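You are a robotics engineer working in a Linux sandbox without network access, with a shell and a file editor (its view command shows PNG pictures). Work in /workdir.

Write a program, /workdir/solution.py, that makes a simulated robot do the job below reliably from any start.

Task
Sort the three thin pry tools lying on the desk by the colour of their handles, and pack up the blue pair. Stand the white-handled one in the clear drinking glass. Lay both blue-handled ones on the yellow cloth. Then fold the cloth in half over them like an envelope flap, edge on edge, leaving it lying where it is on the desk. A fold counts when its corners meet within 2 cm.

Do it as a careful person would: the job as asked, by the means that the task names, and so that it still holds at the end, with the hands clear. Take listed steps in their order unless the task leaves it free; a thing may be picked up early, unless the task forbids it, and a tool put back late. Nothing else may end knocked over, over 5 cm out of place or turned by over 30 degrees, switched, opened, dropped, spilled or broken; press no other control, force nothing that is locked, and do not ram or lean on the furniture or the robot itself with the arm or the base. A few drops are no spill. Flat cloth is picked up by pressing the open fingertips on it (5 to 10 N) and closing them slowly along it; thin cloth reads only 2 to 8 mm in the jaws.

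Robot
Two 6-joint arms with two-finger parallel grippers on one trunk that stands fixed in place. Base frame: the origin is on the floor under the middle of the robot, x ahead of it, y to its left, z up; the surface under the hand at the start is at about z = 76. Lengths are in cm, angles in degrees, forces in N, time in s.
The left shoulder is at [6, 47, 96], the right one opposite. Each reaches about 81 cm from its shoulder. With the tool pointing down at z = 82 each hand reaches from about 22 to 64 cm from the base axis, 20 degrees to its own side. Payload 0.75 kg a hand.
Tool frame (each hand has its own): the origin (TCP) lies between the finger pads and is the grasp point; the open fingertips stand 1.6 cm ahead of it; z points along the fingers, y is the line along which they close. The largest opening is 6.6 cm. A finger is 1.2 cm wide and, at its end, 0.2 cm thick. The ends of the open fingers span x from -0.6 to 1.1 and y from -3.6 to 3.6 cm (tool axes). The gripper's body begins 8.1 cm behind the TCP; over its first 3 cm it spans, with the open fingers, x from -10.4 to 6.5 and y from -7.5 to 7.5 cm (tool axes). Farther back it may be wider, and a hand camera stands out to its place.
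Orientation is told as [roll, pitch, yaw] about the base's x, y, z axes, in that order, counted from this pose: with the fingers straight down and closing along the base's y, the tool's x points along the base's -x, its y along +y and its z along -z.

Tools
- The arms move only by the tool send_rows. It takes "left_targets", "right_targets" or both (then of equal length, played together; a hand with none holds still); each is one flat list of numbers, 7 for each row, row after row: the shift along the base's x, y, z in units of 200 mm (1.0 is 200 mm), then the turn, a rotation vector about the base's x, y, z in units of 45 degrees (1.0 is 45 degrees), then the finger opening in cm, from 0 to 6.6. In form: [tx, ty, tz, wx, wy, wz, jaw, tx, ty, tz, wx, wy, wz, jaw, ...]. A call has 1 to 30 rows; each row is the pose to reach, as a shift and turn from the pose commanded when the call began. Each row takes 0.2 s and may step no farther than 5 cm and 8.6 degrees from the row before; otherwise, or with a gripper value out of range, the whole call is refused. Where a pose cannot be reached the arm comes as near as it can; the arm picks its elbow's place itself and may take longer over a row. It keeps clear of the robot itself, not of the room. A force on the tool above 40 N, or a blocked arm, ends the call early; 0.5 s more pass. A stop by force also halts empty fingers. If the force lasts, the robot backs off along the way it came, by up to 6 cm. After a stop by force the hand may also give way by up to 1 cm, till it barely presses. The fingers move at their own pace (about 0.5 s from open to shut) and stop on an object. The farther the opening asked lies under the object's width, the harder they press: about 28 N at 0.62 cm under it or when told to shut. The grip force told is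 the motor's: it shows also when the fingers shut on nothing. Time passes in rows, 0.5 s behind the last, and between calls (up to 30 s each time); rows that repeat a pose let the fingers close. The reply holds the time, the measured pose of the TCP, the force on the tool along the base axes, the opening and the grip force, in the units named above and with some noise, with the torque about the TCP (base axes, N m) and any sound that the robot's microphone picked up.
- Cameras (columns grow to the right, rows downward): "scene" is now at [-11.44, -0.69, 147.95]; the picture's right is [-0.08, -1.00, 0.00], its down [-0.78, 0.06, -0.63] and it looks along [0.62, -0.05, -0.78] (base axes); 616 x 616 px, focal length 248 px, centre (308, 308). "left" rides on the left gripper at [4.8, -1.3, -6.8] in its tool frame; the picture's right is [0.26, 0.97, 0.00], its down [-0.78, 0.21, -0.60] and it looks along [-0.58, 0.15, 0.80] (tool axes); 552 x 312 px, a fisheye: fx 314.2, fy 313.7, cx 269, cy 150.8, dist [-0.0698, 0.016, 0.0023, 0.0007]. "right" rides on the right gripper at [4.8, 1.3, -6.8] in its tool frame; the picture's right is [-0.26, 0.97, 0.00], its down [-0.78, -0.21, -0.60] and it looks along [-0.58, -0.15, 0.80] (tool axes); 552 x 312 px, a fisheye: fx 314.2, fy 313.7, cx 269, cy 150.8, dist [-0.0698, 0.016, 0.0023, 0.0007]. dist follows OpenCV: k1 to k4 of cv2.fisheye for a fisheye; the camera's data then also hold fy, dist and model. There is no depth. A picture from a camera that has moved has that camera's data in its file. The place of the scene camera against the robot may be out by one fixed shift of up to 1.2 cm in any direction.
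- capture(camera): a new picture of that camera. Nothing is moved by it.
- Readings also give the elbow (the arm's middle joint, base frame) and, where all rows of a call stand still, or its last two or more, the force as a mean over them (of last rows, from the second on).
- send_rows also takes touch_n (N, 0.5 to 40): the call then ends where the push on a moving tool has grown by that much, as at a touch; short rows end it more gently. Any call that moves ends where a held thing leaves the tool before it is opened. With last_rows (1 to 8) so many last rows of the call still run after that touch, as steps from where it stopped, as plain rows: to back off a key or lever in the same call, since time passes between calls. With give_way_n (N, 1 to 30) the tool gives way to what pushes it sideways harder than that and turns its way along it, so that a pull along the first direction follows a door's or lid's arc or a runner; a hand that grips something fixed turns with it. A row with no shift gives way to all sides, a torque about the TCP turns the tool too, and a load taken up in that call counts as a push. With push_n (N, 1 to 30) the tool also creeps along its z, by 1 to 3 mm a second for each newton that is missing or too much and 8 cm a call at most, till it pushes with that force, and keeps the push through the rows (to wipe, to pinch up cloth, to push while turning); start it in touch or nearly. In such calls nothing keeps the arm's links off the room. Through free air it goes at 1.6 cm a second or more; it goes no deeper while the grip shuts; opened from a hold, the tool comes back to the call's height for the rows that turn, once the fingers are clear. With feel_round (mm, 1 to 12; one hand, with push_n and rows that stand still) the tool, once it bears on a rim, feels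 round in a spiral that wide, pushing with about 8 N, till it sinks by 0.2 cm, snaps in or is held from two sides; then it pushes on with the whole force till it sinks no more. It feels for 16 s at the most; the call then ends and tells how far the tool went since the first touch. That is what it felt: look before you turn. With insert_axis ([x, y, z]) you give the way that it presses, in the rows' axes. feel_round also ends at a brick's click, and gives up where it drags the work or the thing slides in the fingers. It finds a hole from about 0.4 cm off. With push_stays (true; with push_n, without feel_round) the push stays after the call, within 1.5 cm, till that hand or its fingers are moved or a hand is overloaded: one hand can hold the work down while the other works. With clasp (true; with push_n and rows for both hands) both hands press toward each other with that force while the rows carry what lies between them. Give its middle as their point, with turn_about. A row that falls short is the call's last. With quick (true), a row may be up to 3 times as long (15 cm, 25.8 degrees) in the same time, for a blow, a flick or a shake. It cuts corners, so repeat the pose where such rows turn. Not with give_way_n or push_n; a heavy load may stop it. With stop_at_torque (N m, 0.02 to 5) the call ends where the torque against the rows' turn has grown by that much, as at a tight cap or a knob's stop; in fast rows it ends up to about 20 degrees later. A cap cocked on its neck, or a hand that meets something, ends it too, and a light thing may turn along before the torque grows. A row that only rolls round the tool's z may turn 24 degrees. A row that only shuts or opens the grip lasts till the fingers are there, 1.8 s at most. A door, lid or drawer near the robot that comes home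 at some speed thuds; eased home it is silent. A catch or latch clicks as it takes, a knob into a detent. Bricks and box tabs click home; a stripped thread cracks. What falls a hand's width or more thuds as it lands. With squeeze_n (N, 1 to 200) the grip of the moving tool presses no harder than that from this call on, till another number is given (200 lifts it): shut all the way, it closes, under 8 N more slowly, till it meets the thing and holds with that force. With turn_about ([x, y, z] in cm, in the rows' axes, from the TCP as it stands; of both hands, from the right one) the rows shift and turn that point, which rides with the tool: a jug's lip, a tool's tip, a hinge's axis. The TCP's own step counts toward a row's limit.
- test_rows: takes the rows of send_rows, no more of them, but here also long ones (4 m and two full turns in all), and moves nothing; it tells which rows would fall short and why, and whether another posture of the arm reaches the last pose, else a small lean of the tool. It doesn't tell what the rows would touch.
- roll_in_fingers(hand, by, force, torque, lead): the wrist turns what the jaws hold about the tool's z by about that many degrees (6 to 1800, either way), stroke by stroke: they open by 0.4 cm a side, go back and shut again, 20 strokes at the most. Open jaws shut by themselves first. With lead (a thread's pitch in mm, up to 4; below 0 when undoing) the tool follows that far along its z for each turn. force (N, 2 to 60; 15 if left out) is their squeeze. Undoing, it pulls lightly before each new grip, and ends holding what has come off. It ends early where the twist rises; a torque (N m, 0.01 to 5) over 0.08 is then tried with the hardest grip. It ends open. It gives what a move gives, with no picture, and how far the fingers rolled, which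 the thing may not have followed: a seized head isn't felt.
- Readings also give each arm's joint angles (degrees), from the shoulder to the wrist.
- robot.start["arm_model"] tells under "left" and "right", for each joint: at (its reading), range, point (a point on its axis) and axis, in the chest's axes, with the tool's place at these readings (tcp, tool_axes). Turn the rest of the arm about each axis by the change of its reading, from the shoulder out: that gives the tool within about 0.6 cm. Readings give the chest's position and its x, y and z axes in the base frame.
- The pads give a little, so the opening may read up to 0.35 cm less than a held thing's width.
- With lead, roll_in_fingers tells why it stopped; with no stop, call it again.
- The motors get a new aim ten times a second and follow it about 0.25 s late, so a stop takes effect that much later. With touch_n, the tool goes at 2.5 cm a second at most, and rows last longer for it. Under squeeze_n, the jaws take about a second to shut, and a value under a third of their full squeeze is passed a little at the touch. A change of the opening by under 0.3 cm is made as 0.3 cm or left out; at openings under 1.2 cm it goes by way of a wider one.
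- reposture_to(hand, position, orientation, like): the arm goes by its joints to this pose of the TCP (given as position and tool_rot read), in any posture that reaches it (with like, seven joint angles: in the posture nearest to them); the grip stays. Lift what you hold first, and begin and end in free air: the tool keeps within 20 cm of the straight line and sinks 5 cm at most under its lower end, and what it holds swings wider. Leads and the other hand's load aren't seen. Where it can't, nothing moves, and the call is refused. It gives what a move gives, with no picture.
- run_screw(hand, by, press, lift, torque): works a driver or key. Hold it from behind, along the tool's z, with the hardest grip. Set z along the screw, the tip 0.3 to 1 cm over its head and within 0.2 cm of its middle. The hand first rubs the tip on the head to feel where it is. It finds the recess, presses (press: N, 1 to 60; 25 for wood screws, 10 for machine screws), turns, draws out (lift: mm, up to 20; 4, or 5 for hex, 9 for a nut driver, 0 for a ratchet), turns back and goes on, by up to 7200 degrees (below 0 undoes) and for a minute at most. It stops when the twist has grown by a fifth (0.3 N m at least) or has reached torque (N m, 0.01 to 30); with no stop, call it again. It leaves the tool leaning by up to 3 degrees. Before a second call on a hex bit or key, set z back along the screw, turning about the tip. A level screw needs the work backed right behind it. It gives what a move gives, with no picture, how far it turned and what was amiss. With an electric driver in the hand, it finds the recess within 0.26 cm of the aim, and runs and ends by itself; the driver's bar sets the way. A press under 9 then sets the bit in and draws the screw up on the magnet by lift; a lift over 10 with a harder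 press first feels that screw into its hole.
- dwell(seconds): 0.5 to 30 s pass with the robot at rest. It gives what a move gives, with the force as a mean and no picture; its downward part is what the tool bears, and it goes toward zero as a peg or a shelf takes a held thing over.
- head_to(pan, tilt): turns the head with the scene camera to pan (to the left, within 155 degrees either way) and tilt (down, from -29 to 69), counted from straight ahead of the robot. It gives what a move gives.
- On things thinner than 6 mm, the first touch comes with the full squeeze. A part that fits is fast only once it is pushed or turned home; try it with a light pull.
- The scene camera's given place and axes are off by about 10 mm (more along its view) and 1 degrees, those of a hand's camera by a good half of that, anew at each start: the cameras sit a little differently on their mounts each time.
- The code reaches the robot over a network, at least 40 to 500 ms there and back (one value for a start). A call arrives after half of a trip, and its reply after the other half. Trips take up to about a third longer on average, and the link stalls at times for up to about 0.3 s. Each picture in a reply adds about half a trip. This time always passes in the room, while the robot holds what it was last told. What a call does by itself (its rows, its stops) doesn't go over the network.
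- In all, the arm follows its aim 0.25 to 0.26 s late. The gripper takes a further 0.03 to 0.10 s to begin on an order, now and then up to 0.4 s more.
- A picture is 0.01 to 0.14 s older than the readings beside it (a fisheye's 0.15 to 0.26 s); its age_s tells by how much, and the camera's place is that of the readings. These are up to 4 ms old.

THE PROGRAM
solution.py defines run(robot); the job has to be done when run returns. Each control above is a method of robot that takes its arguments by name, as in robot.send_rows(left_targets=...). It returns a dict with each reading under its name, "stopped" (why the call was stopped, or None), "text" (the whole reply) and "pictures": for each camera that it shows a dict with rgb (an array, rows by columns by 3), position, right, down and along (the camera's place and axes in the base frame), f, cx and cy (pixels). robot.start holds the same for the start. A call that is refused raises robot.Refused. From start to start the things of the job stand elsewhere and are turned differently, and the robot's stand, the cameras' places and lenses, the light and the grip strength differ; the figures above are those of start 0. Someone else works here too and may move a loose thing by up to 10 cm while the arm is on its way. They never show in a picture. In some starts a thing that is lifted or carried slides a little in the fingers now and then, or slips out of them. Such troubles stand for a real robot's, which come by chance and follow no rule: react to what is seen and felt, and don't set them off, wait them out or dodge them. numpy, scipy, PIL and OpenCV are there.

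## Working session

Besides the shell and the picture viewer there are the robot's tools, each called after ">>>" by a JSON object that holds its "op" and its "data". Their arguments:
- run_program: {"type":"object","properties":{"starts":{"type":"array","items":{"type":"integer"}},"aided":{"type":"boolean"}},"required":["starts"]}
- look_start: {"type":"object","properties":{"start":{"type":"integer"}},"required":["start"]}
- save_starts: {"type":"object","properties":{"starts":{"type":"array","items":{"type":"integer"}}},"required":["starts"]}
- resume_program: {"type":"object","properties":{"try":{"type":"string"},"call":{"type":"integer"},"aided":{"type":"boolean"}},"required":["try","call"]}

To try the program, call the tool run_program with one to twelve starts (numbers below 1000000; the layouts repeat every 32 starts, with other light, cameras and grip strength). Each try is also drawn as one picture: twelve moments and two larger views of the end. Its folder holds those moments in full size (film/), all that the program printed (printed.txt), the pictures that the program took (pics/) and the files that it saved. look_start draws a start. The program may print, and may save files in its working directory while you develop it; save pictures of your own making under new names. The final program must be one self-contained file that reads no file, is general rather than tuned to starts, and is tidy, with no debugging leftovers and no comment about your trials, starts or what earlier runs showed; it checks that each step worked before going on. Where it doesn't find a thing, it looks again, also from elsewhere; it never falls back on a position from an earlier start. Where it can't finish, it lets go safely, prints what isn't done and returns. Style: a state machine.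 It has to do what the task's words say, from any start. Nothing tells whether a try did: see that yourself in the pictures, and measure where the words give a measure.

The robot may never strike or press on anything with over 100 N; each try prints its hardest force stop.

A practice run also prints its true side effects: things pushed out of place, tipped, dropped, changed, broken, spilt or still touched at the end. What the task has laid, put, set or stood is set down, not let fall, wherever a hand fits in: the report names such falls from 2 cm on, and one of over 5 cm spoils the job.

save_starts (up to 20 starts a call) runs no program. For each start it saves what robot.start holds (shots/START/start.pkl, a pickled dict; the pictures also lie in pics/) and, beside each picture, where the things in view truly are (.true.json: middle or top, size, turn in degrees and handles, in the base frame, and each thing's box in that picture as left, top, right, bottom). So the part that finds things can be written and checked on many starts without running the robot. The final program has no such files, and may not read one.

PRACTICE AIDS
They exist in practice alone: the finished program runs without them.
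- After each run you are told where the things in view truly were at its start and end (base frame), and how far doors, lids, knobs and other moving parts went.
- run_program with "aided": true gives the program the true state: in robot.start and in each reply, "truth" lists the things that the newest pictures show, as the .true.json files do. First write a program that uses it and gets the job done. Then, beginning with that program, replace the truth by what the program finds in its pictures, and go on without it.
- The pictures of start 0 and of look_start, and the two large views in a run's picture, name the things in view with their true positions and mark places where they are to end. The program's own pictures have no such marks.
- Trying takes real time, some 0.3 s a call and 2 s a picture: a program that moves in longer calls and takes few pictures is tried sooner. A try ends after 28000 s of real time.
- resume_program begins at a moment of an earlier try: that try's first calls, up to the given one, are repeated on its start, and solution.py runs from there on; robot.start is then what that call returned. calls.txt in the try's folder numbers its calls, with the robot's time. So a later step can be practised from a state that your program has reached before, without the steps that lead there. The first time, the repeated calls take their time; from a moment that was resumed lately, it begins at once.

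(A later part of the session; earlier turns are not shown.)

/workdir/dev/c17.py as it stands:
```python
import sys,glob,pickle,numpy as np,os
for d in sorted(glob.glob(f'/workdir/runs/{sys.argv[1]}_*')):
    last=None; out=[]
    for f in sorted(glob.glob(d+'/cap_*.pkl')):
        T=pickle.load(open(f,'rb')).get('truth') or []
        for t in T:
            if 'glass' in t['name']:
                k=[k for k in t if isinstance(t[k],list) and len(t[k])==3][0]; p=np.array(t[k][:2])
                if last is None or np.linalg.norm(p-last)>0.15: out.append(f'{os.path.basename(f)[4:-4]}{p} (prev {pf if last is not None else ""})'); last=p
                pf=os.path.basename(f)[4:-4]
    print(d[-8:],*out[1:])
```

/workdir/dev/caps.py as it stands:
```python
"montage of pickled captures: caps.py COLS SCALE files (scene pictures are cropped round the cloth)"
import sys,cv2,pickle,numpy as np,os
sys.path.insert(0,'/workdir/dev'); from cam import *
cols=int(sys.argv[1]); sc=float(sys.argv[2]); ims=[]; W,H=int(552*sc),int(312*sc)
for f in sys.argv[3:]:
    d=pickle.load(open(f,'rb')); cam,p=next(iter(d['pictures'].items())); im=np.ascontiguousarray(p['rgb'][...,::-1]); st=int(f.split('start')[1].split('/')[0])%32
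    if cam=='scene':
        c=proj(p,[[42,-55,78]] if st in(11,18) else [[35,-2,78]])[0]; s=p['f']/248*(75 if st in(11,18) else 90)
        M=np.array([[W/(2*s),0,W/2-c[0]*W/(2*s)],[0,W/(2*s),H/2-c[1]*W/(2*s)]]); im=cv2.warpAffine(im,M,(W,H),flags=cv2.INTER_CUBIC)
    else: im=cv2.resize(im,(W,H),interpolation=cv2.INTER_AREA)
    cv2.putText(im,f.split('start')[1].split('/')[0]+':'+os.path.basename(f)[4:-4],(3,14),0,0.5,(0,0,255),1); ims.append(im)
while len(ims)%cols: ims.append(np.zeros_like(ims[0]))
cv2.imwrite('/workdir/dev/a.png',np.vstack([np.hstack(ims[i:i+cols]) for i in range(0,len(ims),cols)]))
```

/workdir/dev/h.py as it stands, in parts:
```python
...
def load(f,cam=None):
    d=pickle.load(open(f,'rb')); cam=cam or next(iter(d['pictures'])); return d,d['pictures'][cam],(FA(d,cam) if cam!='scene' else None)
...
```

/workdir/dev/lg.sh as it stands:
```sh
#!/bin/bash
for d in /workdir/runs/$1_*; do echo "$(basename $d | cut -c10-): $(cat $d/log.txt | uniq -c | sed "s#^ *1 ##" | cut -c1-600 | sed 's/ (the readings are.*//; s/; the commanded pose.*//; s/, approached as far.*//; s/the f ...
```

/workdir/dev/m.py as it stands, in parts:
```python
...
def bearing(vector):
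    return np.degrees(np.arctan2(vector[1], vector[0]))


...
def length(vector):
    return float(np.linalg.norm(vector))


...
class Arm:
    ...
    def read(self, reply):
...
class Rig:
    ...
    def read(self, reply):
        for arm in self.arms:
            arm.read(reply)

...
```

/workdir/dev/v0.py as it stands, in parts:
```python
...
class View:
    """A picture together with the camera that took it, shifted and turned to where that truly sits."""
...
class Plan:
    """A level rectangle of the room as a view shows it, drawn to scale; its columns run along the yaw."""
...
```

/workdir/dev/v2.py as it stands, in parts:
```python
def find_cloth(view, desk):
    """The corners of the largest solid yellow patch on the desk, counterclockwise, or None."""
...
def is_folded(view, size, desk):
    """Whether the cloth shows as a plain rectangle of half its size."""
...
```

>>> {"op": "run_program", "data": {"starts": [21,85,181,341,306,338,370,402,434,331,363,395], "aided": true}}

```text
start 21: the program ran to its end; ended at 419 s after 335 calls; force stops 0; side effects: none; picture: runs/047_start21/film.png
truly, at the start (base frame, cm): pry tool middle [30.3, 24.0, 76.4], turned -90.0 degrees; beaker top [49.1, 15.3, 77.2], turned -165.0 degrees; pry tool middle [30.3, 19.0, 76.4], turned -90.0 degrees; microfibre cloth middle [40.3, -7.3, 76.3], its own corners [[23.8, 9.7, 76.3], [23.5, -22.7, 76.4], [55.8, -23.5, 76.5], [56.0, 8.7, 76.7]], 100% lying open; pry tool middle [30.3, 14.0, 76.4], turned -90.0 degrees; right desk area top [40.2, -7.2, 76.0], turned -90.0 degrees; coin button middle [67.9, 27.0, 87.5], slid to -0.0 (shut 0.0, open 0.3); rinsing glass middle [49.1, 15.3, 80.6], turned -165.0 degrees; task lamp switch middle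 [54.6, -26.2, 78.8], slid to 0.0 (shut 0.0, open 0.7); nippers handle middle [60.3, 46.7, 76.7], turned to -0.0 degrees (shut 0.0, open 14.0); joystick middle [66.9, 14.8, 89.3], turned to -0.0 degrees (shut 0.0, open -12.0); blue nippers middle [63.2, 45.8, 76.7], turned -129.0 degrees; circuit board middle [65.9, 39.8, 76.9], turned -38.0 degrees; screen link lead middle [78.6, 31.4, 98.8]; video plug middle [69.1, 42.5, 76.8], turned -38.0 degrees; board power plug middle [70.2, 40.9, 76.7], turned -38.0 degrees
truly, at the end (base frame, cm): pry tool middle [49.7, 16.3, 82.6], turned 160.0 degrees; beaker top [49.1, 15.3, 77.2], turned -165.0 degrees; microfibre cloth middle [32.5, -6.6, 76.7], its own corners [[24.3, 9.5, 76.3], [24.8, -22.9, 76.5], [24.6, -21.5, 77.3], [25.5, 10.2, 77.8]], 51% lying open; right desk area top [40.2, -7.2, 76.0], turned -90.0 degrees; rinsing glass middle [49.1, 15.3, 80.6], turned -165.0 degrees; task lamp switch middle [54.6, -26.2, 78.8], slid to 0.0 (shut 0.0, open 0.7); joystick middle [66.9, 14.8, 89.3], turned to -0.0 degrees (shut 0.0, open -12.0); monitor power button middle [73.3, -39.6, 100.6], slid to -0.0 (shut 0.0, open 0.2); nippers handle middle [60.3, 46.7, 76.7], turned to -0.0 degrees (shut 0.0, open 14.0); wall lamp button middle [63.0, -61.2, 98.2], slid to -0.0 (shut 0.0, open 0.3); blue nippers middle [63.2, 45.8, 76.7], turned -129.0 degrees; circuit board middle [65.9, 39.8, 76.9], turned -38.0 degrees
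truly, parts that move: coin button slides from 0 (shut) to 3 (open) mm: -0 at the start, -0 to -0 on the way, -0 at the end; task lamp switch slides from 0 (shut) to 7 (open) mm: 0 at the start, 0 to 0 on the way, 0 at the end; nippers handle turns from 0 (shut) to 14 (open) degrees: -0 at the start, -0 to -0 on the way, -0 at the end; joystick turns from 0 (shut) to -12 (open) degrees: -0 at the start, -0 to -0 on the way, -0 at the end; select button slides from 0 (shut) to 3 (open) mm: -0 at the start, -0 to -0 on the way, -0 at the end; b button slides from 0 (shut) to 3 (open) mm: -0 at the start, -0 to -0 on the way, -0 at the end; a button slides from 0 (shut) to 3 (open) mm: -0 at the start, -0 to -0 on the way, -0 at the end; r button slides from 0 (shut) to 3 (open) mm: -0 at the start, -0 to -0 on the way, -0 at the end

start 85: the program ran to its end; ended at 435 s after 320 calls; force stops 0; side effects: none; picture: runs/047_start85/film.png
truly, at the start (base frame, cm): pry tool middle [30.3, 24.0, 76.4], turned -90.0 degrees; beaker top [49.1, 15.3, 77.2], turned -165.0 degrees; pry tool middle [30.3, 19.0, 76.4], turned -90.0 degrees; microfibre cloth middle [40.3, -7.3, 76.3], its own corners [[23.8, 9.7, 76.3], [23.5, -22.7, 76.4], [55.8, -23.5, 76.5], [56.0, 8.7, 76.7]], 100% lying open; pry tool middle [30.3, 14.0, 76.4], turned -90.0 degrees; right desk area top [40.2, -7.2, 76.0], turned -90.0 degrees; rinsing glass middle [49.1, 15.3, 80.6], turned -165.0 degrees; task lamp switch middle [54.6, -26.2, 78.8], slid to 0.0 (shut 0.0, open 0.7); joystick middle [66.9, 14.8, 89.3], turned to -0.0 degrees (shut 0.0, open -12.0); coin button middle [67.9, 27.0, 87.5], slid to -0.0 (shut 0.0, open 0.3); start button middle [64.6, 7.4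, 81.1], slid to -0.0 (shut 0.0, open 0.3); select button middle [67.5, 2.4, 81.1], slid to -0.0 (shut 0.0, open 0.3); b button middle [72.7, 3.9, 85.8], slid to -0.0 (shut 0.0, open 0.3); arcade control panel middle [72.1, 8.9, 85.3], turned to -0.0 degrees (shut 0.0, open 75.0); a button middle [74.9, 0.8, 86.0], slid to -0.0 (shut 0.0, open 0.3); r button middle [76.2, -2.8, 85.6], slid to -0.0 (shut 0.0, open 0.3)
truly, at the end (base frame, cm): pry tool middle [49.6, 16.6, 82.7], turned 116.0 degrees; beaker top [49.1, 15.3, 77.2], turned -165.0 degrees; microfibre cloth middle [32.0, -6.7, 76.7], its own corners [[24.1, 9.6, 76.3], [24.5, -22.8, 76.4], [23.9, -21.7, 77.3], [24.5, 10.1, 77.0]], 52% lying open; right desk area top [40.2, -7.2, 76.0], turned -90.0 degrees; task lamp switch middle [54.6, -26.2, 78.8], slid to 0.0 (shut 0.0, open 0.7); rinsing glass middle [49.1, 15.3, 80.6], turned -165.0 degrees; joystick middle [66.9, 14.8, 89.3], turned to -0.0 degrees (shut 0.0, open -12.0); blue nippers middle [63.2, 45.8, 76.7], turned -129.0 degrees; circuit board middle [65.9, 39.8, 76.9], turned -38.0 degrees
truly, parts that move: task lamp switch slides from 0 (shut) to 7 (open) mm: 0 at the start, 0 to 0 on the way, 0 at the end; joystick turns from 0 (shut) to -12 (open) degrees: -0 at the start, -0 to -0 on the way, -0 at the end; coin button slides from 0 (shut) to 3 (open) mm: -0 at the start, -0 to -0 on the way, -0 at the end; start button slides from 0 (shut) to 3 (open) mm: -0 at the start, -0 to -0 on the way, -0 at the end; select button slides from 0 (shut) to 3 (open) mm: -0 at the start, -0 to -0 on the way, -0 at the end; b button slides from 0 (shut) to 3 (open) mm: -0 at the start, -0 to -0 on the way, -0 at the end; arcade control panel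 turns from 0 (shut) to 75 (open) degrees: -0 at the start, -0 to -0 on the way, -0 at the end; a button slides from 0 (shut) to 3 (open) mm: -0 at the start, -0 to -0 on the way, -0 at the end

start 181: the program ran to its end; ended at 371 s after 336 calls; force stops 0; side effects: none; picture: runs/047_start181/film.png
truly, at the start (base frame, cm): pry tool middle [30.3, 24.0, 76.4], turned -90.0 degrees; pry tool middle [30.3, 19.0, 76.4], turned -90.0 degrees; microfibre cloth middle [40.3, -7.3, 76.3], its own corners [[23.8, 9.7, 76.3], [23.5, -22.7, 76.4], [55.8, -23.5, 76.5], [56.0, 8.7, 76.7]], 100% lying open; pry tool middle [30.3, 14.0, 76.4], turned -90.0 degrees; right desk area top [40.2, -7.2, 76.0], turned -90.0 degrees; rinsing glass middle [49.1, 15.3, 80.6], turned -165.0 degrees; task lamp switch middle [54.6, -26.2, 78.8], slid to 0.0 (shut 0.0, open 0.7); start button middle [64.6, 7.4, 81.1], slid to -0.0 (shut 0.0, open 0.3); coin button middle [67.9, 27.0, 87.5], slid to -0.0 (shut 0.0, open 0.3); select button middle [67.5, 2.4, 81.1], slid to -0.0 (shut 0.0, open 0.3); joystick middle [66.9, 14.8, 89.3], turned to -0.0 degrees (shut 0.0, open -12.0); b button middle [72.7, 3.9, 85.8], slid to -0.0 (shut 0.0, open 0.3); arcade control panel middle [72.1, 8.9, 85.3], turned to -0.0 degrees (shut 0.0, open 75.0); nippers handle middle [60.3, 46.7, 76.7], turned to -0.0 degrees (shut 0.0, open 14.0); a button middle [74.9, 0.8, 86.0], slid to -0.0 (shut 0.0, open 0.3); blue nippers middle [63.2, 45.8, 76.7], turned -129.0 degrees
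truly, at the end (base frame, cm): pry tool middle [49.9, 16.3, 82.6], turned 120.0 degrees; beaker top [49.1, 15.3, 77.2], turned -165.0 degrees; microfibre cloth middle [32.3, -6.9, 76.7], its own corners [[24.3, 9.4, 76.3], [24.8, -22.9, 76.5], [24.4, -22.2, 77.1], [24.6, 9.2, 77.8]], 51% lying open; right desk area top [40.2, -7.2, 76.0], turned -90.0 degrees; rinsing glass middle [49.1, 15.3, 80.6], turned -165.0 degrees; task lamp switch middle [54.6, -26.2, 78.8], slid to 0.0 (shut 0.0, open 0.7); joystick middle [66.9, 14.8, 89.3], turned to -0.0 degrees (shut 0.0, open -12.0); wall lamp button middle [63.0, -61.2, 98.2], slid to -0.0 (shut 0.0, open 0.3); blue nippers middle [63.2, 45.8, 76.7], turned -129.0 degrees; circuit board middle [65.9, 39.8, 76.9], turned -38.0 degrees
truly, parts that move: task lamp switch slides from 0 (shut) to 7 (open) mm: 0 at the start, 0 to 0 on the way, 0 at the end; start button slides from 0 (shut) to 3 (open) mm: -0 at the start, -0 to -0 on the way, -0 at the end; coin button slides from 0 (shut) to 3 (open) mm: -0 at the start, -0 to -0 on the way, -0 at the end; select button slides from 0 (shut) to 3 (open) mm: -0 at the start, -0 to -0 on the way, -0 at the end; joystick turns from 0 (shut) to -12 (open) degrees: -0 at the start, -0 to -0 on the way, -0 at the end; b button slides from 0 (shut) to 3 (open) mm: -0 at the start, -0 to -0 on the way, -0 at the end; arcade control panel turns from 0 (shut) to 75 (open) degrees: -0 at the start, -0 to -0 on the way, -0 at the end; nippers handle turns from 0 (shut) to 14 (open) degrees: -0 at the start, -0 to -0 on the way, -0 at the end

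start 341: the program ran to its end; ended at 384 s after 315 calls; force stops 0; side effects: none; picture: runs/047_start341/film.png
truly, at the start (base frame, cm): pry tool middle [30.3, 24.0, 76.4], turned -90.0 degrees; pry tool middle [30.3, 19.0, 76.4], turned -90.0 degrees; microfibre cloth middle [40.3, -7.3, 76.3], its own corners [[23.8, 9.7, 76.3], [23.5, -22.7, 76.4], [55.8, -23.5, 76.5], [56.0, 8.8, 76.7]], 100% lying open; pry tool middle [30.3, 14.0, 76.4], turned -90.0 degrees; right desk area top [40.2, -7.2, 76.0], turned -90.0 degrees; rinsing glass middle [49.1, 15.3, 80.6], turned -165.0 degrees; start button middle [64.6, 7.4, 81.1], slid to -0.0 (shut 0.0, open 0.3); select button middle [67.5, 2.5, 81.1], slid to -0.0 (shut 0.0, open 0.3); joystick middle [66.9, 14.8, 89.3], turned to -0.0 degrees (shut 0.0, open -12.0); b button middle [72.7, 3.9, 85.8], slid to -0.0 (shut 0.0, open 0.3); coin button middle [67.9, 27.0, 87.5], slid to -0.0 (shut 0.0, open 0.3); arcade control panel middle [72.1, 8.9, 85.3], turned to -0.0 degrees (shut 0.0, open 75.0); a button middle [74.9, 0.8, 86.0], slid to -0.0 (shut 0.0, open 0.3); r button middle [76.2, -2.8, 85.6], slid to -0.0 (shut 0.0, open 0.3); y button middle [75.7, 5.8, 87.4], slid to -0.0 (shut 0.0, open 0.3); usb extension cable middle [73.3, -17.7, 76.9], turned 149.0 degrees
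truly, at the end (base frame, cm): pry tool middle [49.8, 16.3, 82.6], turned 128.0 degrees; beaker top [49.1, 15.3, 77.2], turned -165.0 degrees; microfibre cloth middle [32.0, -6.6, 76.7], its own corners [[24.1, 9.7, 76.3], [24.5, -22.6, 76.4], [24.1, -22.1, 77.3], [23.8, 9.8, 76.9]], 52% lying open; right desk area top [40.2, -7.2, 76.0], turned -90.0 degrees; rinsing glass middle [49.1, 15.3, 80.6], turned -165.0 degrees; task lamp switch middle [54.6, -26.2, 78.8], slid to 0.0 (shut 0.0, open 0.7); joystick middle [66.9, 14.8, 89.3], turned to -0.0 degrees (shut 0.0, open -12.0); monitor power button middle [73.3, -39.6, 100.6], slid to -0.0 (shut 0.0, open 0.2); wall lamp button middle [63.0, -61.1, 98.2], slid to -0.0 (shut 0.0, open 0.3); blue nippers middle [63.2, 45.8, 76.7], turned -129.0 degrees; circuit board middle [65.9, 39.8, 76.9], turned -38.0 degrees
truly, parts that move: start button slides from 0 (shut) to 3 (open) mm: -0 at the start, -0 to -0 on the way, -0 at the end; select button slides from 0 (shut) to 3 (open) mm: -0 at the start, -0 to -0 on the way, -0 at the end; joystick turns from 0 (shut) to -12 (open) degrees: -0 at the start, -0 to -0 on the way, -0 at the end; b button slides from 0 (shut) to 3 (open) mm: -0 at the start, -0 to -0 on the way, -0 at the end; coin button slides from 0 (shut) to 3 (open) mm: -0 at the start, -0 to -0 on the way, -0 at the end; arcade control panel turns from 0 (shut) to 75 (open) degrees: -0 at the start, -0 to -0 on the way, -0 at the end; a button slides from 0 (shut) to 3 (open) mm: -0 at the start, -0 to -0 on the way, -0 at the end; r button slides from 0 (shut) to 3 (open) mm: -0 at the start, -0 to -0 on the way, -0 at the end

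start 306: the program ran to its end; ended at 432 s after 363 calls; force stops 0; side effects: none; picture: runs/047_start306/film.png
truly, at the start (base frame, cm): pry tool middle [59.6, -32.7, 76.4], turned -135.0 degrees; beaker top [64.9, -49.8, 77.2], turned 30.0 degrees; pry tool middle [56.0, -36.2, 76.4], turned -135.0 degrees; microfibre cloth middle [44.5, -61.9, 76.3], its own corners [[44.8, -38.3, 76.3], [21.8, -61.0, 76.4], [44.1, -84.4, 76.5], [67.0, -61.7, 76.7]], 100% lying open; pry tool middle [52.5, -39.8, 76.4], turned -135.0 degrees; right desk area top [44.5, -61.8, 76.0], turned -135.0 degrees
truly, at the end (base frame, cm): pry tool middle [65.5, -48.8, 82.6], turned 134.0 degrees; beaker top [64.9, -49.8, 77.2], turned 30.0 degrees; microfibre cloth middle [38.7, -56.0, 76.7], its own corners [[45.8, -39.2, 76.3], [21.8, -60.5, 76.4], [21.8, -59.9, 76.9], [46.2, -39.4, 77.1]], 52% lying open; right desk area top [44.5, -61.8, 76.0], turned -135.0 degrees; rinsing glass middle [64.9, -49.8, 80.6], turned 30.0 degrees
truly, parts that move: joystick turns from 0 (shut) to -12 (open) degrees: -0 at the start, -0 to -0 on the way, -0 at the end; arcade control panel turns from 0 (shut) to 75 (open) degrees: -0 at the start, -0 to -0 on the way, -0 at the end; a button slides from 0 (shut) to 3 (open) mm: -0 at the start, -0 to -0 on the way, -0 at the end; task lamp switch slides from 0 (shut) to 7 (open) mm: 0 at the start, 0 to 0 on the way, 0 at the end; start button slides from 0 (shut) to 3 (open) mm: -0 at the start, -0 to -0 on the way, -0 at the end; select button slides from 0 (shut) to 3 (open) mm: -0 at the start, -0 to -0 on the way, -0 at the end; b button slides from 0 (shut) to 3 (open) mm: -0 at the start, -0 to -0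 on the way, -0 at the end; r button slides from 0 (shut) to 3 (open) mm: -0 at the start, -0 to -0 on the way, -0 at the end

start 338: the program ran to its end; ended at 461 s after 341 calls; force stops 0; side effects: none; picture: runs/047_start338/film.png
truly, at the start (base frame, cm): pry tool middle [59.6, -32.7, 76.4], turned -135.0 degrees; beaker top [64.9, -49.8, 77.2], turned 30.0 degrees; pry tool middle [56.0, -36.2, 76.4], turned -135.0 degrees; microfibre cloth middle [44.5, -61.9, 76.3], its own corners [[44.8, -38.3, 76.3], [21.8, -61.0, 76.4], [44.1, -84.4, 76.5], [67.0, -61.7, 76.7]], 100% lying open; pry tool middle [52.5, -39.8, 76.4], turned -135.0 degrees; right desk area top [44.5, -61.8, 76.0], turned -135.0 degrees; rinsing glass middle [64.9, -49.8, 80.6], turned 30.0 degrees
truly, at the end (base frame, cm): pry tool middle [65.3, -48.6, 82.6], turned 91.0 degrees; beaker top [64.9, -49.8, 77.2], turned 30.0 degrees; microfibre cloth middle [38.9, -55.5, 76.7], its own corners [[45.0, -38.4, 76.3], [22.1, -60.8, 76.4], [22.4, -60.0, 76.9], [45.7, -38.6, 77.0]], 51% lying open; pry tool middle [36.9, -54.9, 76.8], turned -46.0 degrees; right desk area top [44.5, -61.8, 76.0], turned -135.0 degrees; rinsing glass middle [64.9, -49.8, 80.6], turned 30.0 degrees
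truly, parts that move: task lamp switch slides from 0 (shut) to 7 (open) mm: 0 at the start, 0 to 0 on the way, 0 at the end; joystick turns from 0 (shut) to -12 (open) degrees: -0 at the start, -0 to -0 on the way, -0 at the end; a button slides from 0 (shut) to 3 (open) mm: -0 at the start, -0 to -0 on the way, -0 at the end; arcade control panel turns from 0 (shut) to 75 (open) degrees: -0 at the start, -0 to -0 on the way, -0 at the end; r button slides from 0 (shut) to 3 (open) mm: -0 at the start, -0 to -0 on the way, -0 at the end; start button slides from 0 (shut) to 3 (open) mm: -0 at the start, -0 to -0 on the way, -0 at the end; select button slides from 0 (shut) to 3 (open) mm: -0 at the start, -0 to -0 on the way, -0 at the end; b button slides from 0 (shut) to 3 (open) mm: -0 at the start, -0 to -0 on the way, -0 at the end

start 370: the program ran to its end; ended at 412 s after 329 calls; force stops 0; side effects: none; picture: runs/047_start370/film.png
truly, at the start (base frame, cm): beaker top [64.9, -49.8, 77.2], turned 30.0 degrees; pry tool middle [56.0, -36.2, 76.4], turned -135.0 degrees; microfibre cloth middle [44.5, -61.9, 76.3], its own corners [[44.8, -38.3, 76.3], [21.8, -61.0, 76.4], [44.1, -84.4, 76.5], [67.0, -61.7, 76.7]], 100% lying open; pry tool middle [52.5, -39.8, 76.4], turned -135.0 degrees; right desk area top [44.5, -61.8, 76.0], turned -135.0 degrees; rinsing glass middle [64.9, -49.8, 80.6], turned 30.0 degrees
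truly, at the end (base frame, cm): pry tool middle [65.4, -48.7, 82.6], turned 91.0 degrees; beaker top [64.9, -49.8, 77.2], turned 30.0 degrees; microfibre cloth middle [38.7, -55.9, 76.7], its own corners [[45.2, -39.0, 76.3], [22.0, -61.4, 76.4], [21.8, -59.8, 77.1], [45.7, -38.9, 77.1]], 53% lying open; pry tool middle [36.6, -55.0, 76.8], turned -46.0 degrees; right desk area top [44.5, -61.8, 76.0], turned -135.0 degrees; rinsing glass middle [64.9, -49.8, 80.6], turned 30.0 degrees
truly, parts that move: task lamp switch slides from 0 (shut) to 7 (open) mm: 0 at the start, 0 to 0 on the way, 0 at the end; start button slides from 0 (shut) to 3 (open) mm: -0 at the start, -0 to -0 on the way, -0 at the end; select button slides from 0 (shut) to 3 (open) mm: -0 at the start, -0 to -0 on the way, -0 at the end; b button slides from 0 (shut) to 3 (open) mm: -0 at the start, -0 to -0 on the way, -0 at the end; joystick turns from 0 (shut) to -12 (open) degrees: -0 at the start, -0 to -0 on the way, -0 at the end; a button slides from 0 (shut) to 3 (open) mm: -0 at the start, -0 to -0 on the way, -0 at the end; arcade control panel turns from 0 (shut) to 75 (open) degrees: -0 at the start, -0 to -0 on the way, -0 at the end; r button slides from 0 (shut) to 3 (open) mm: -0 at the start, -0 to -0 on the way, -0 at the end

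start 402: the program ran to its end; ended at 448 s after 351 calls; force stops 0; side effects: none; picture: runs/047_start402/film.png
truly, at the start (base frame, cm): pry tool middle [59.6, -32.7, 76.4], turned -135.0 degrees; beaker top [64.9, -49.8, 77.2], turned 30.0 degrees; pry tool middle [56.0, -36.2, 76.4], turned -135.0 degrees; microfibre cloth middle [44.5, -61.9, 76.3], its own corners [[44.8, -38.3, 76.3], [21.8, -61.0, 76.4], [44.1, -84.4, 76.5], [67.0, -61.7, 76.7]], 100% lying open; pry tool middle [52.5, -39.8, 76.4], turned -135.0 degrees; right desk area top [44.5, -61.8, 76.0], turned -135.0 degrees; rinsing glass middle [64.9, -49.8, 80.6], turned 30.0 degrees
truly, at the end (base frame, cm): pry tool middle [65.7, -48.9, 82.6], turned 121.0 degrees; beaker top [64.9, -49.8, 77.2], turned 30.0 degrees; microfibre cloth middle [39.0, -56.0, 76.9], its own corners [[45.5, -39.2, 76.3], [21.9, -61.1, 76.4], [31.4, -67.1, 77.4], [46.3, -39.0, 77.8]], 48% lying open; pry tool middle [36.1, -54.9, 76.8], turned -46.0 degrees; right desk area top [44.5, -61.8, 76.0], turned -135.0 degrees; rinsing glass middle [64.9, -49.8, 80.6], turned 30.0 degrees
truly, parts that move: task lamp switch slides from 0 (shut) to 7 (open) mm: 0 at the start, 0 to 0 on the way, 0 at the end; a button slides from 0 (shut) to 3 (open) mm: -0 at the start, -0 to -0 on the way, -0 at the end; joystick turns from 0 (shut) to -12 (open) degrees: -0 at the start, -0 to -0 on the way, -0 at the end; arcade control panel turns from 0 (shut) to 75 (open) degrees: -0 at the start, -0 to -0 on the way, -0 at the end; l button slides from 0 (shut) to 3 (open) mm: -0 at the start, -0 to -0 on the way, -0 at the end; start button slides from 0 (shut) to 3 (open) mm: -0 at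 the start, -0 to -0 on the way, -0 at the end; select button slides from 0 (shut) to 3 (open) mm: -0 at the start, -0 to -0 on the way, -0 at the end; b button slides from 0 (shut) to 3 (open) mm: -0 at the start, -0 to -0 on the way, -0 at the end

start 434: the program ran to its end; ended at 366 s after 321 calls; force stops 0; side effects: none; picture: runs/047_start434/film.png
truly, at the start (base frame, cm): pry tool middle [59.6, -32.7, 76.4], turned -135.0 degrees; beaker top [64.9, -49.8, 77.2], turned 30.0 degrees; pry tool middle [56.0, -36.2, 76.4], turned -135.0 degrees; microfibre cloth middle [44.5, -61.9, 76.3], its own corners [[44.8, -38.3, 76.3], [21.8, -61.0, 76.4], [44.1, -84.4, 76.5], [67.0, -61.7, 76.7]], 100% lying open; pry tool middle [52.5, -39.8, 76.4], turned -135.0 degrees; right desk area top [44.5, -61.8, 76.0], turned -135.0 degrees; rinsing glass middle [64.9, -49.8, 80.6], turned 30.0 degrees
truly, at the end (base frame, cm): pry tool middle [65.7, -49.0, 82.6], turned -178.0 degrees; beaker top [64.9, -49.8, 77.2], turned 30.0 degrees; microfibre cloth middle [38.6, -55.3, 76.7], its own corners [[44.5, -38.3, 76.3], [22.3, -61.5, 76.4], [22.0, -59.8, 77.1], [44.6, -38.0, 77.4]], 53% lying open; right desk area top [44.5, -61.8, 76.0], turned -135.0 degrees; rinsing glass middle [64.9, -49.8, 80.6], turned 30.0 degrees
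truly, parts that move: task lamp switch slides from 0 (shut) to 7 (open) mm: 0 at the start, 0 to 0 on the way, 0 at the end; start button slides from 0 (shut) to 3 (open) mm: -0 at the start, -0 to -0 on the way, -0 at the end; joystick turns from 0 (shut) to -12 (open) degrees: -0 at the start, -0 to -0 on the way, -0 at the end; arcade control panel turns from 0 (shut) to 75 (open) degrees: -0 at the start, -0 to -0 on the way, -0 at the end; select button slides from 0 (shut) to 3 (open) mm: -0 at the start, -0 to -0 on the way, -0 at the end; b button slides from 0 (shut) to 3 (open) mm: -0 at the start, -0 to -0 on the way, -0 at the end; a button slides from 0 (shut) to 3 (open) mm: -0 at the start, -0 to -0 on the way, -0 at the end; r button slides from 0 (shut) to 3 (open) mm: -0 at the start, -0 to -0 on the way, -0 at the end

start 331: the program ran to its end; ended at 380 s after 357 calls; force stops 0; side effects: none; picture: runs/047_start331/film.png
truly, at the start (base frame, cm): pry tool middle [59.6, -32.7, 76.4], turned -135.0 degrees; beaker top [64.8, -51.4, 77.2], turned 140.0 degrees; pry tool middle [56.0, -36.2, 76.4], turned -135.0 degrees; microfibre cloth middle [44.5, -61.9, 76.3], its own corners [[44.8, -38.3, 76.3], [21.8, -61.0, 76.4], [44.1, -84.4, 76.5], [67.0, -61.7, 76.7]], 100% lying open; pry tool middle [52.5, -39.8, 76.4], turned -135.0 degrees; right desk area top [44.5, -61.8, 76.0], turned -135.0 degrees; rinsing glass middle [64.8, -51.4, 80.6], turned 140.0 degrees
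truly, at the end (base frame, cm): pry tool middle [66.0, -51.1, 82.6], turned 128.0 degrees; beaker top [64.8, -51.4, 77.2], turned 140.0 degrees; microfibre cloth middle [38.5, -55.9, 76.7], its own corners [[46.0, -39.1, 76.3], [21.9, -60.6, 76.3], [21.5, -60.8, 76.9], [45.0, -39.1, 77.5]], 53% lying open; pry tool middle [37.1, -56.9, 76.8], turned 115.0 degrees; right desk area top [44.5, -61.8, 76.0], turned -135.0 degrees
truly, parts that move: task lamp switch slides from 0 (shut) to 7 (open) mm: 0 at the start, 0 to 0 on the way, 0 at the end; start button slides from 0 (shut) to 3 (open) mm: -0 at the start, -0 to -0 on the way, -0 at the end; joystick turns from 0 (shut) to -12 (open) degrees: -0 at the start, -0 to -0 on the way, -0 at the end; arcade control panel turns from 0 (shut) to 75 (open) degrees: -0 at the start, -0 to -0 on the way, -0 at the end; select button slides from 0 (shut) to 3 (open) mm: -0 at the start, -0 to -0 on the way, -0 at the end; b button slides from 0 (shut) to 3 (open) mm: -0 at the start, -0 to -0 on the way, -0 at the end; a button slides from 0 (shut) to 3 (open) mm: -0 at the start, -0 to -0 on the way, -0 at the end; r button slides from 0 (shut) to 3 (open) mm: -0 at the start, -0 to -0 on the way, -0 at the end

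start 363: the program ran to its end; ended at 354 s after 324 calls; force stops 0; side effects: none; picture: runs/047_start363/film.png
truly, at the start (base frame, cm): pry tool middle [59.6, -32.7, 76.4], turned -135.0 degrees; beaker top [64.8, -51.4, 77.2], turned 140.0 degrees; pry tool middle [56.0, -36.2, 76.4], turned -135.0 degrees; microfibre cloth middle [44.5, -61.9, 76.3], its own corners [[44.8, -38.3, 76.3], [21.8, -61.0, 76.4], [44.1, -84.4, 76.5], [67.0, -61.7, 76.7]], 100% lying open; pry tool middle [52.5, -39.8, 76.4], turned -135.0 degrees; right desk area top [44.5, -61.8, 76.0], turned -135.0 degrees; rinsing glass middle [64.8, -51.4, 80.6], turned 140.0 degrees
truly, at the end (base frame, cm): pry tool middle [65.9, -51.0, 82.6], turned 177.0 degrees; beaker top [64.8, -51.4, 77.2], turned 140.0 degrees; pry tool middle [39.0, -59.7, 76.8], turned -66.0 degrees; microfibre cloth middle [38.4, -56.0, 76.7], its own corners [[45.9, -39.2, 76.3], [22.1, -60.7, 76.3], [21.2, -61.0, 77.0], [44.5, -39.1, 77.4]], 54% lying open; pry tool middle [37.0, -56.8, 76.8], turned -61.0 degrees; right desk area top [44.5, -61.8, 76.0], turned -135.0 degrees
truly, parts that move: task lamp switch slides from 0 (shut) to 7 (open) mm: 0 at the start, 0 to 0 on the way, 0 at the end; start button slides from 0 (shut) to 3 (open) mm: -0 at the start, -0 to -0 on the way, -0 at the end; joystick turns from 0 (shut) to -12 (open) degrees: -0 at the start, -0 to -0 on the way, -0 at the end; arcade control panel turns from 0 (shut) to 75 (open) degrees: -0 at the start, -0 to -0 on the way, -0 at the end; y button slides from 0 (shut) to 3 (open) mm: -0 at the start, -0 to -0 on the way, -0 at the end; select button slides from 0 (shut) to 3 (open) mm: -0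 at the start, -0 to -0 on the way, -0 at the end; b button slides from 0 (shut) to 3 (open) mm: -0 at the start, -0 to -0 on the way, -0 at the end; a button slides from 0 (shut) to 3 (open) mm: -0 at the start, -0 to -0 on the way, -0 at the end

start 395: the program ran to its end; ended at 374 s after 354 calls; force stops 0; side effects: none; picture: runs/047_start395/film.png
truly, at the start (base frame, cm): pry tool middle [59.6, -32.7, 76.4], turned -135.0 degrees; beaker top [64.8, -51.4, 77.2], turned 140.0 degrees; pry tool middle [56.0, -36.2, 76.4], turned -135.0 degrees; microfibre cloth middle [44.5, -61.9, 76.3], its own corners [[44.8, -38.3, 76.3], [21.8, -61.0, 76.4], [44.1, -84.4, 76.5], [67.0, -61.7, 76.7]], 100% lying open; pry tool middle [52.5, -39.8, 76.4], turned -135.0 degrees; right desk area top [44.5, -61.8, 76.0], turned -135.0 degrees; rinsing glass middle [64.8, -51.4, 80.6], turned 140.0 degrees
truly, at the end (base frame, cm): pry tool middle [66.0, -51.3, 82.6], turned 95.0 degrees; beaker top [64.8, -51.4, 77.2], turned 140.0 degrees; microfibre cloth middle [38.2, -55.4, 76.7], its own corners [[45.7, -39.0, 76.3], [22.0, -60.7, 76.4], [21.0, -59.9, 77.0], [44.6, -38.2, 77.0]], 54% lying open; right desk area top [44.5, -61.8, 76.0], turned -135.0 degrees
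truly, parts that move: task lamp switch slides from 0 (shut) to 7 (open) mm: 0 at the start, 0 to 0 on the way, 0 at the end; start button slides from 0 (shut) to 3 (open) mm: -0 at the start, -0 to -0 on the way, -0 at the end; joystick turns from 0 (shut) to -12 (open) degrees: -0 at the start, -0 to -0 on the way, -0 at the end; arcade control panel turns from 0 (shut) to 75 (open) degrees: -0 at the start, -0 to -0 on the way, -0 at the end; y button slides from 0 (shut) to 3 (open) mm: -0 at the start, -0 to -0 on the way, -0 at the end; select button slides from 0 (shut) to 3 (open) mm: -0 at the start, -0 to -0 on the way, -0 at the end; b button slides from 0 (shut) to 3 (open) mm: -0 at the start, -0 to -0 on the way, -0 at the end; a button slides from 0 (shut) to 3 (open) mm: -0 at the start, -0 to -0 on the way, -0 at the end
```

```bash
cd /workdir; bash dev/lg.sh 047; python3 dev/c17.py 047
```

```text
181: 0 al 1.1 2.6 pick_blue: the blue tool is not where it was lean6 g0.52/24/0.0 g0.52/0/0.0 arch [0.5 1.3] held [1.3 -0.8 2.6] [2. 1.1 2.1] tip [0.8 0.5] [0.6 -0.7] LAID [0.3 -0.2 1.5] [-0.4 0.7 0.6] 1.5 1.0 drag [0.5 -0.3] [1.3 -0.2] Done. fmax 7.3 
306: 0 al 1.2 2.3 pick_blue: the blue tool is not where it was lean12 g0.57/0/0.7 arch [2.2 -0.2] held [25.3 -16.5 0.2] [3.3 -0.2 3.1] tip [0.9 -1.4] LAID [25.3 -16.4 0.2] [2. -4.4 1.7] 30.2 5.1 drag [2.2 0.2] [-0.1 0.1] g0.5/0/0.0 arch [2.3 -0.4] held [1.4 -1.1 2.8] [-0.4 0.5 0.5] tip [-0.3 -0.2] LAID [0.4 0.2 0.8] [-0.4 0.4 0.5] 0.9 0.8 drag [1.3 0.1] [-0.4 0.3] Done. fmax 8.1 
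434: 1 al 0.1 0.6 g0.27/0/0.7 arch [0.9 0.8] held [25.3 -15.9 0.2] [3. -0.2 1.9] tip [1.2 -1.3] LAID [25.3 -15.9 0.2] [1.3 -3.4 1.9] 29.8 4.1 drag [0.9 -0.1] [0.9 -0.3] g0.52/0/0.0 arch [0.9 0.6] held [1.2 -1.4 3.] [-1.5 1. 0.7] tip [-0.5 -0.4] LAID [-0.1 0.3 1.1] [-1.4 1. 0.7] 1.1 1.9 drag [-0.2 -0.2] [0.7 0.] Done. fmax 8.1 
85: 1 al 1.1 2.6 g0.43/24/0.0 g0.65/0/0.0 arch [0.4 0.9] held [1.3 -0.9 2.9] [2. 1.2 2.2] tip [0.8 0.7] [0.6 -0.7] LAID [0.4 0.5 0.7] [-0.6 1.1 0.9] 0.9 1.5 drag [0.3 -0.1] [1. -0.1] Done. fmax 7.8 
21: 2 al 0.5 2.9 pick_blue: the blue tool is not where it was g0.49/24/0.0 g0.52/0/0.0 arch [0.6 1.3] held [2.3 -0.7 2.3] [1.9 1.2 2.1] tip [1.9 0.8] [0.6 -0.7] LAID [1.2 0.7 1.5] [-0.2 1.4 0.8] 2.0 1.6 drag [0.5 -0.2] [1.3 -0.2] Done. fmax 7.6 
363: 2 al 0.9 3.5 g0.24/0/0.7 arch [1.3 0.4] held [25.9 -16.6 0.2] [3.1 -1.9 3.] tip [1.3 -2.] LAID [25.9 -16.6 0.2] [1.7 -5. 1.5] 30.7 5.5 drag [1.3 0.1] [0.4 -0.1] g0.29/0/0.0 arch [1.8 0.3] held [0.6 -2. 2.8] [-0.3 -0.8 0.7] tip [-0.6 -0.6] LAID [-1. -1. 1.1] [-0.4 -0.9 0.7] 1.8 1.2 drag [1.4 0.2] [-0. 0.4] Done. fmax 8.6 
341: 3 al 1.6 2.0 g0.37/24/0.0 g0.26/0/0.0 arch [0.6 1.] held [1.4 -1.1 3.] [1.6 1.5 2.2] tip [0.7 0.5] [0.5 -0.6] LAID [-0.3 0.1 0.6] [-0.4 0.5 0.9] 0.7 1.1 drag [0.3 0.] [1. 0.1] Done. fmax 7.5 
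395: 3 al 1.5 4.0 g0.24/0/0.7 arch [1.2 0.2] held [26.5 -15.4 0.2] [3. -1.7 3.] tip [1.2 -1.8] LAID [26.5 -15.4 0.2] [2.7 -5.5 1.6] 30.7 6.3 drag [1.2 0.2] [0.2 0.1] g0.53/0/0.0 arch [1.7 -0.] held [0.7 -1.9 2.8] [-1.2 -0.2 0.6] tip [-0.4 -0.5] LAID [-1.3 -0.3 0.7] [-1.3 -0.2 0.6] 1.5 1.4 drag [1.1 0.2] [-0.1 0.3] Done. fmax 8.4 
402: 4 al 1.7 2.0 pick_white: the white tool is not where it was lean12 g0.56/0/0.7 arch [1.9 0.1] held [25.1 -15.4 0.2] [2.8 -0.3 2.7] tip [0.9 -1.3] LAID [25.1 -15.4 0.2] [1.2 -3.3 1.3] 29.4 3.8 drag [1.9 0.] [0.2 -0.1] g0.49/0/0.0 arch [1.9 0.1] held [1.1 -1.2 2.9] [10.6 3.1 1.] tip [-0.4 -0.3] LAID [0.4 0.7 1.5] [10.8 3.2 1.] 1.7 11.3 drag [1.1 -0.1] [0.1 0.] Done. fmax 8.2 
370: 5 al 0.8 1.5 g0.45/0/0.7 arch [1.6 0.5] held [25. -16.6 0.2] [3.3 0.1 2.] tip [1.2 -1.3] LAID [25. -16.6 0.2] [1.4 -2.8 1.8] 30.0 3.6 drag [1.6 -0.1] [0.5 -0.2] g0.46/0/0.0 arch [1.7 0.5] held [1.1 -1.1 2.8] [-1.3 1.1 0.7] tip [-0.4 -0.3] LAID [0.3 0.4 0.8] [-1.3 1. 0.7] 0.9 1.8 drag [0.8 -0.2] [0.4 -0.1] Done. fmax 8.0 
331: 6 al 1.2 4.3 pick_blue: the blue tool is not where it was g0.21/0/0.7 arch [1.4 -0.] held [26.1 -16.3 0.2] [3.1 -1.2 3.4] tip [0.9 -1.9] LAID [26.1 -16.3 0.2] [2.8 -5.6 1.3] 30.8 6.4 drag [1.5 0.3] [-0. 0.1] g0.57/0/0.0 arch [1.9 -0.1] held [0.8 -1.9 2.9] [-0. -0.5 0.6] tip [-0.5 -0.6] LAID [-0.7 -0.8 1.2] [-0.1 -0.4 0.6] 1.6 0.7 drag [1.4 0.4] [-0.2 0.3] Done. fmax 8.2 
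338: 7 al 0.5 1.7 g0.6/0/0.7 arch [1.9 -0.1] held [25. -17.1 0.2] [3. 0.1 3.] tip [0.9 -1.4] LAID [25. -17.1 0.2] [2. -3.9 1.6] 30.3 4.6 drag [2. 0.2] [-0.1 0.1] g0.59/0/0.0 arch [2.1 -0.4] held [1.7 -1.7 2.8] [-0.4 0.8 0.5] tip [-0.7 -0.7] LAID [0.6 0.4 0.7] [-0.4 0.8 0.5] 1.0 1.0 drag [0.2 0.1] [0.1 0.4] Done. fmax 8.5 
start181
_start21
start306
start331
start338
start341
start363
start370
start395
start402
start434
_start85
```

```bash
cd /workdir; python3 dev/caps.py 4 0.6 $(for s in 402 338; do ls runs/047_start$s/cap_*_scene.pkl | tail -9 | head -8; done)
```

```text
(no output)
```

View /workdir/dev/a.png

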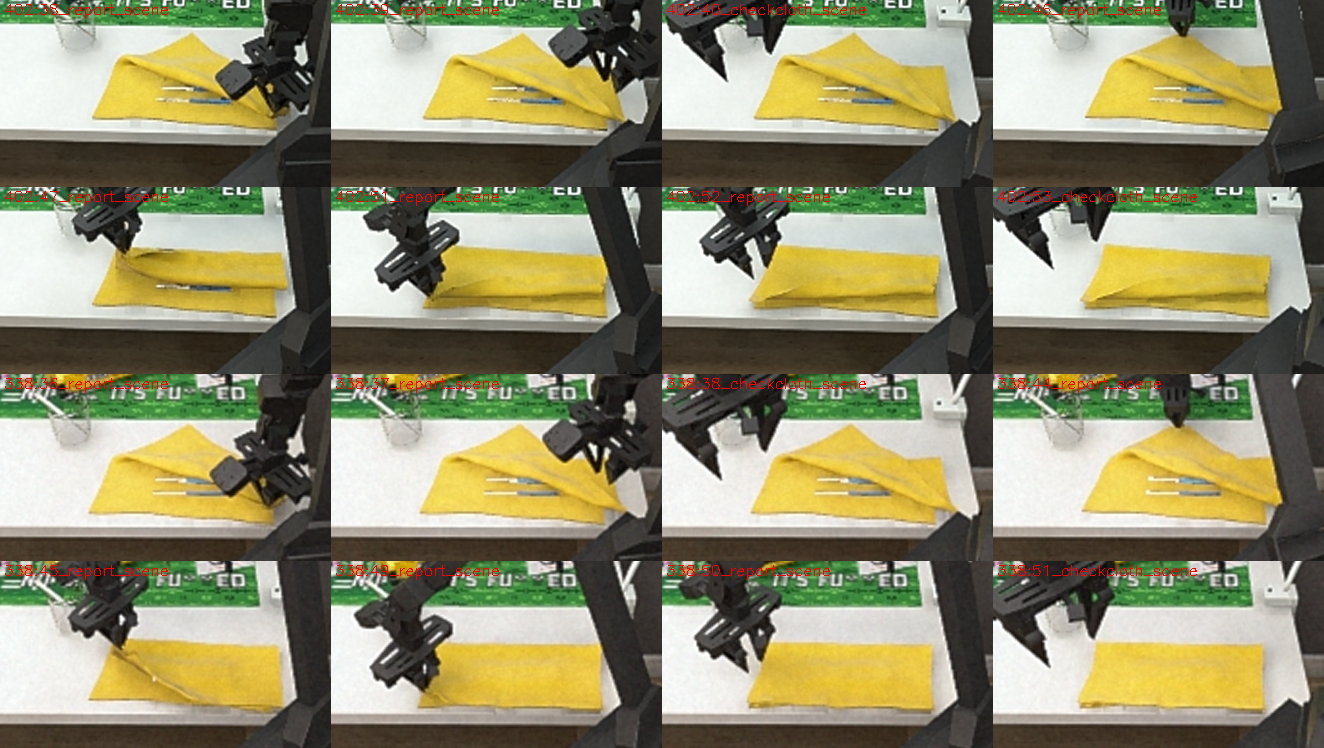

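```bash
cd /workdir; cat dev/h.py | head -20; grep -n "^class Plan" -A32 dev/v0.py; cat > dev/c18.py <<'E'
import os,sys; os.chdir('/workdir'); exec(open('dev/h.py').read())
import glob
R=[]
for d in sorted(glob.glob('runs/0[34]*')):
    fs=sorted(glob.glob(d+'/cap_*checkfold_scene.pkl'))
    if not fs: continue
    c=pickle.load(open(fs[-1],'rb')); T=[t for t in c.get('truth') or [] if 'cloth' in t['name']]
    if not T: continue
    k=np.array(T[0]['own_corners']); gap=max(length(k[3]-k[0]),length(k[2]-k[1]))
    v=View(c['pictures']['scene']); corners=find_cloth(v,76.)
    if corners is None: continue
    short,long=sorted(np.diff(corners[:3],axis=0),key=length)
    P=Plan(v,corners.mean(axis=0),(length(long)/2-2.5,length(short)/2-2.5),76.4,0.2,bearing(long))
    g=P.rgb[...,:2].mean(axis=2); g=ndimage.gaussian_filter(g,(1,3)); cl=ndimage.grey_closing(g,size=(9,1))
    f=np.percentile((cl-g)/cl,99)
    R.append((gap,f*100,length(short),length(long),is_folded(v,32.3,76.),d[5:]))
R.sort()
good=[r for r in R if r[0]<2.05]
print(len(good),'good: crease',np.percentile([r[1] for r in good],[50,90,97,100]),'short',np.percentile([r[2] for r in good],[0,5,50,95,100]),'refused',[r[5] for r in good if not r[4]])
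print([(round(r[1],1),r[5]) for r in sorted(good,key=lambda r:-r[1])[:5]])
for r in R:
    if r[0]>=2.05: print(f'{r[0]:.1f}/c{r[1]:.1f}/s{r[2]:.1f}/{int(r[4])}',end='  ')
E
python3 dev/c18.py
```

```text
"harness: loads m.py + v*.py and captures"
import pickle,glob,os,sys,json,time
exec(''.join(open(f'/workdir/dev/{n}.py').read() for n in ('m','v0','v1','v2') if os.path.exists(f'/workdir/dev/{n}.py')))
np.set_printoptions(precision=2, suppress=True, linewidth=200)
class FA:
    def __init__(s,d,side):
        s.side=side; s.aim=pose((0,0),0,0); Arm.read(s,d)
def load(f,cam=None):
    d=pickle.load(open(f,'rb')); cam=cam or next(iter(d['pictures'])); return d,d['pictures'][cam],(FA(d,cam) if cam!='scene' else None)
def name(f): return f.split('/')[-2].replace('_start',':')+':'+os.path.basename(f)[4:-4]
_cal={}
def cal(run,side):
    if (run,side) not in _cal:
        S=[]
        for f in sorted(glob.glob(f'{run}/cap_*_{side}.pkl')):
            d,p,a=load(f)
            if a.gap>6:
                s=camera_shift(View(p),a)
                if s is not None: S.append(s)
        _cal[run,side]=np.median(S,0) if S else np.zeros(3)
43:class Plan:
44-    """A level rectangle of the room as a view shows it, drawn to scale; its columns run along the yaw."""
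45-
46-    def __init__(self, view, centre, half, z, cell, yaw=0.0):
47-        self.cell = cell
48-        self.along, self.across = (np.arange(-round(h / cell), round(h / cell) + 1) * cell
49-                                   for h in np.broadcast_to(half, 2))
50-        self.xy = (np.asarray(centre[:2]) + self.along[None, :, None] * heading(yaw)
51-                   + self.across[:, None, None] * heading(yaw + 90.0))
52-        self.rgb, self.seen = view.sample(np.dstack([self.xy, np.full(self.xy.shape[:2], z)]))
53-
54-    def cells(self, cm):
55-        return max(1, int(round(cm / self.cell)))
56-
57-    def blur(self, image, cm):
58-        return cv2.GaussianBlur(image, (0, 0), cm / self.cell)
59-
60-
61-def yellow(rgb):
62-    red, green, blue = np.moveaxis(rgb, -1, 0)
63-    return (red > 70) & (green < 1.1 * red) & (green > 0.58 * red) & (blue < 0.58 * green)
64-
65-
66-def blueness(rgb):
67-    red, green, blue = np.moveaxis(rgb, -1, 0)
68-    return np.minimum(blue - red, 3.0 * (blue - 0.85 * green)) / (blue + 25.0)
69-
70-
71-def dark(rgb):
72-    return rgb.max(axis=-1) < 75
73-
74-
75-def camera_shift(view, arm):
40 good: crease [1.46 2.37 2.75 3.08] short [16.   16.17 17.1  18.24 18.59] refused []
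[(np.float32(3.1), '040_start50'), (np.float32(2.8), '044_start117'), (np.float32(2.5), '045_start181'), (np.float32(2.4), '044_start53'), (np.float32(2.4), '045_start25')]
2.2/c2.4/s17.2/1  2.5/c2.0/s16.2/0  2.9/c1.2/s18.2/1  3.1/c2.5/s17.9/1  3.2/c0.5/s18.6/1  3.8/c2.6/s17.5/1  4.0/c30.4/s18.2/0  4.3/c29.1/s17.2/1  4.8/c22.4/s16.9/0  11.3/c13.1/s17.1/1  13.7/c27.3/s17.7/0  13.8/c13.8/s17.8/1  13.9/c24.2/s17.5/0  14.0/c11.7/s18.2/1  14.3/c10.3/s18.1/1  14.4/c18.5/s18.1/0  14.6/c25.5/s18.5/0  14.8/c9.8/s18.6/1  15.6/c10.2/s19.3/0  
```

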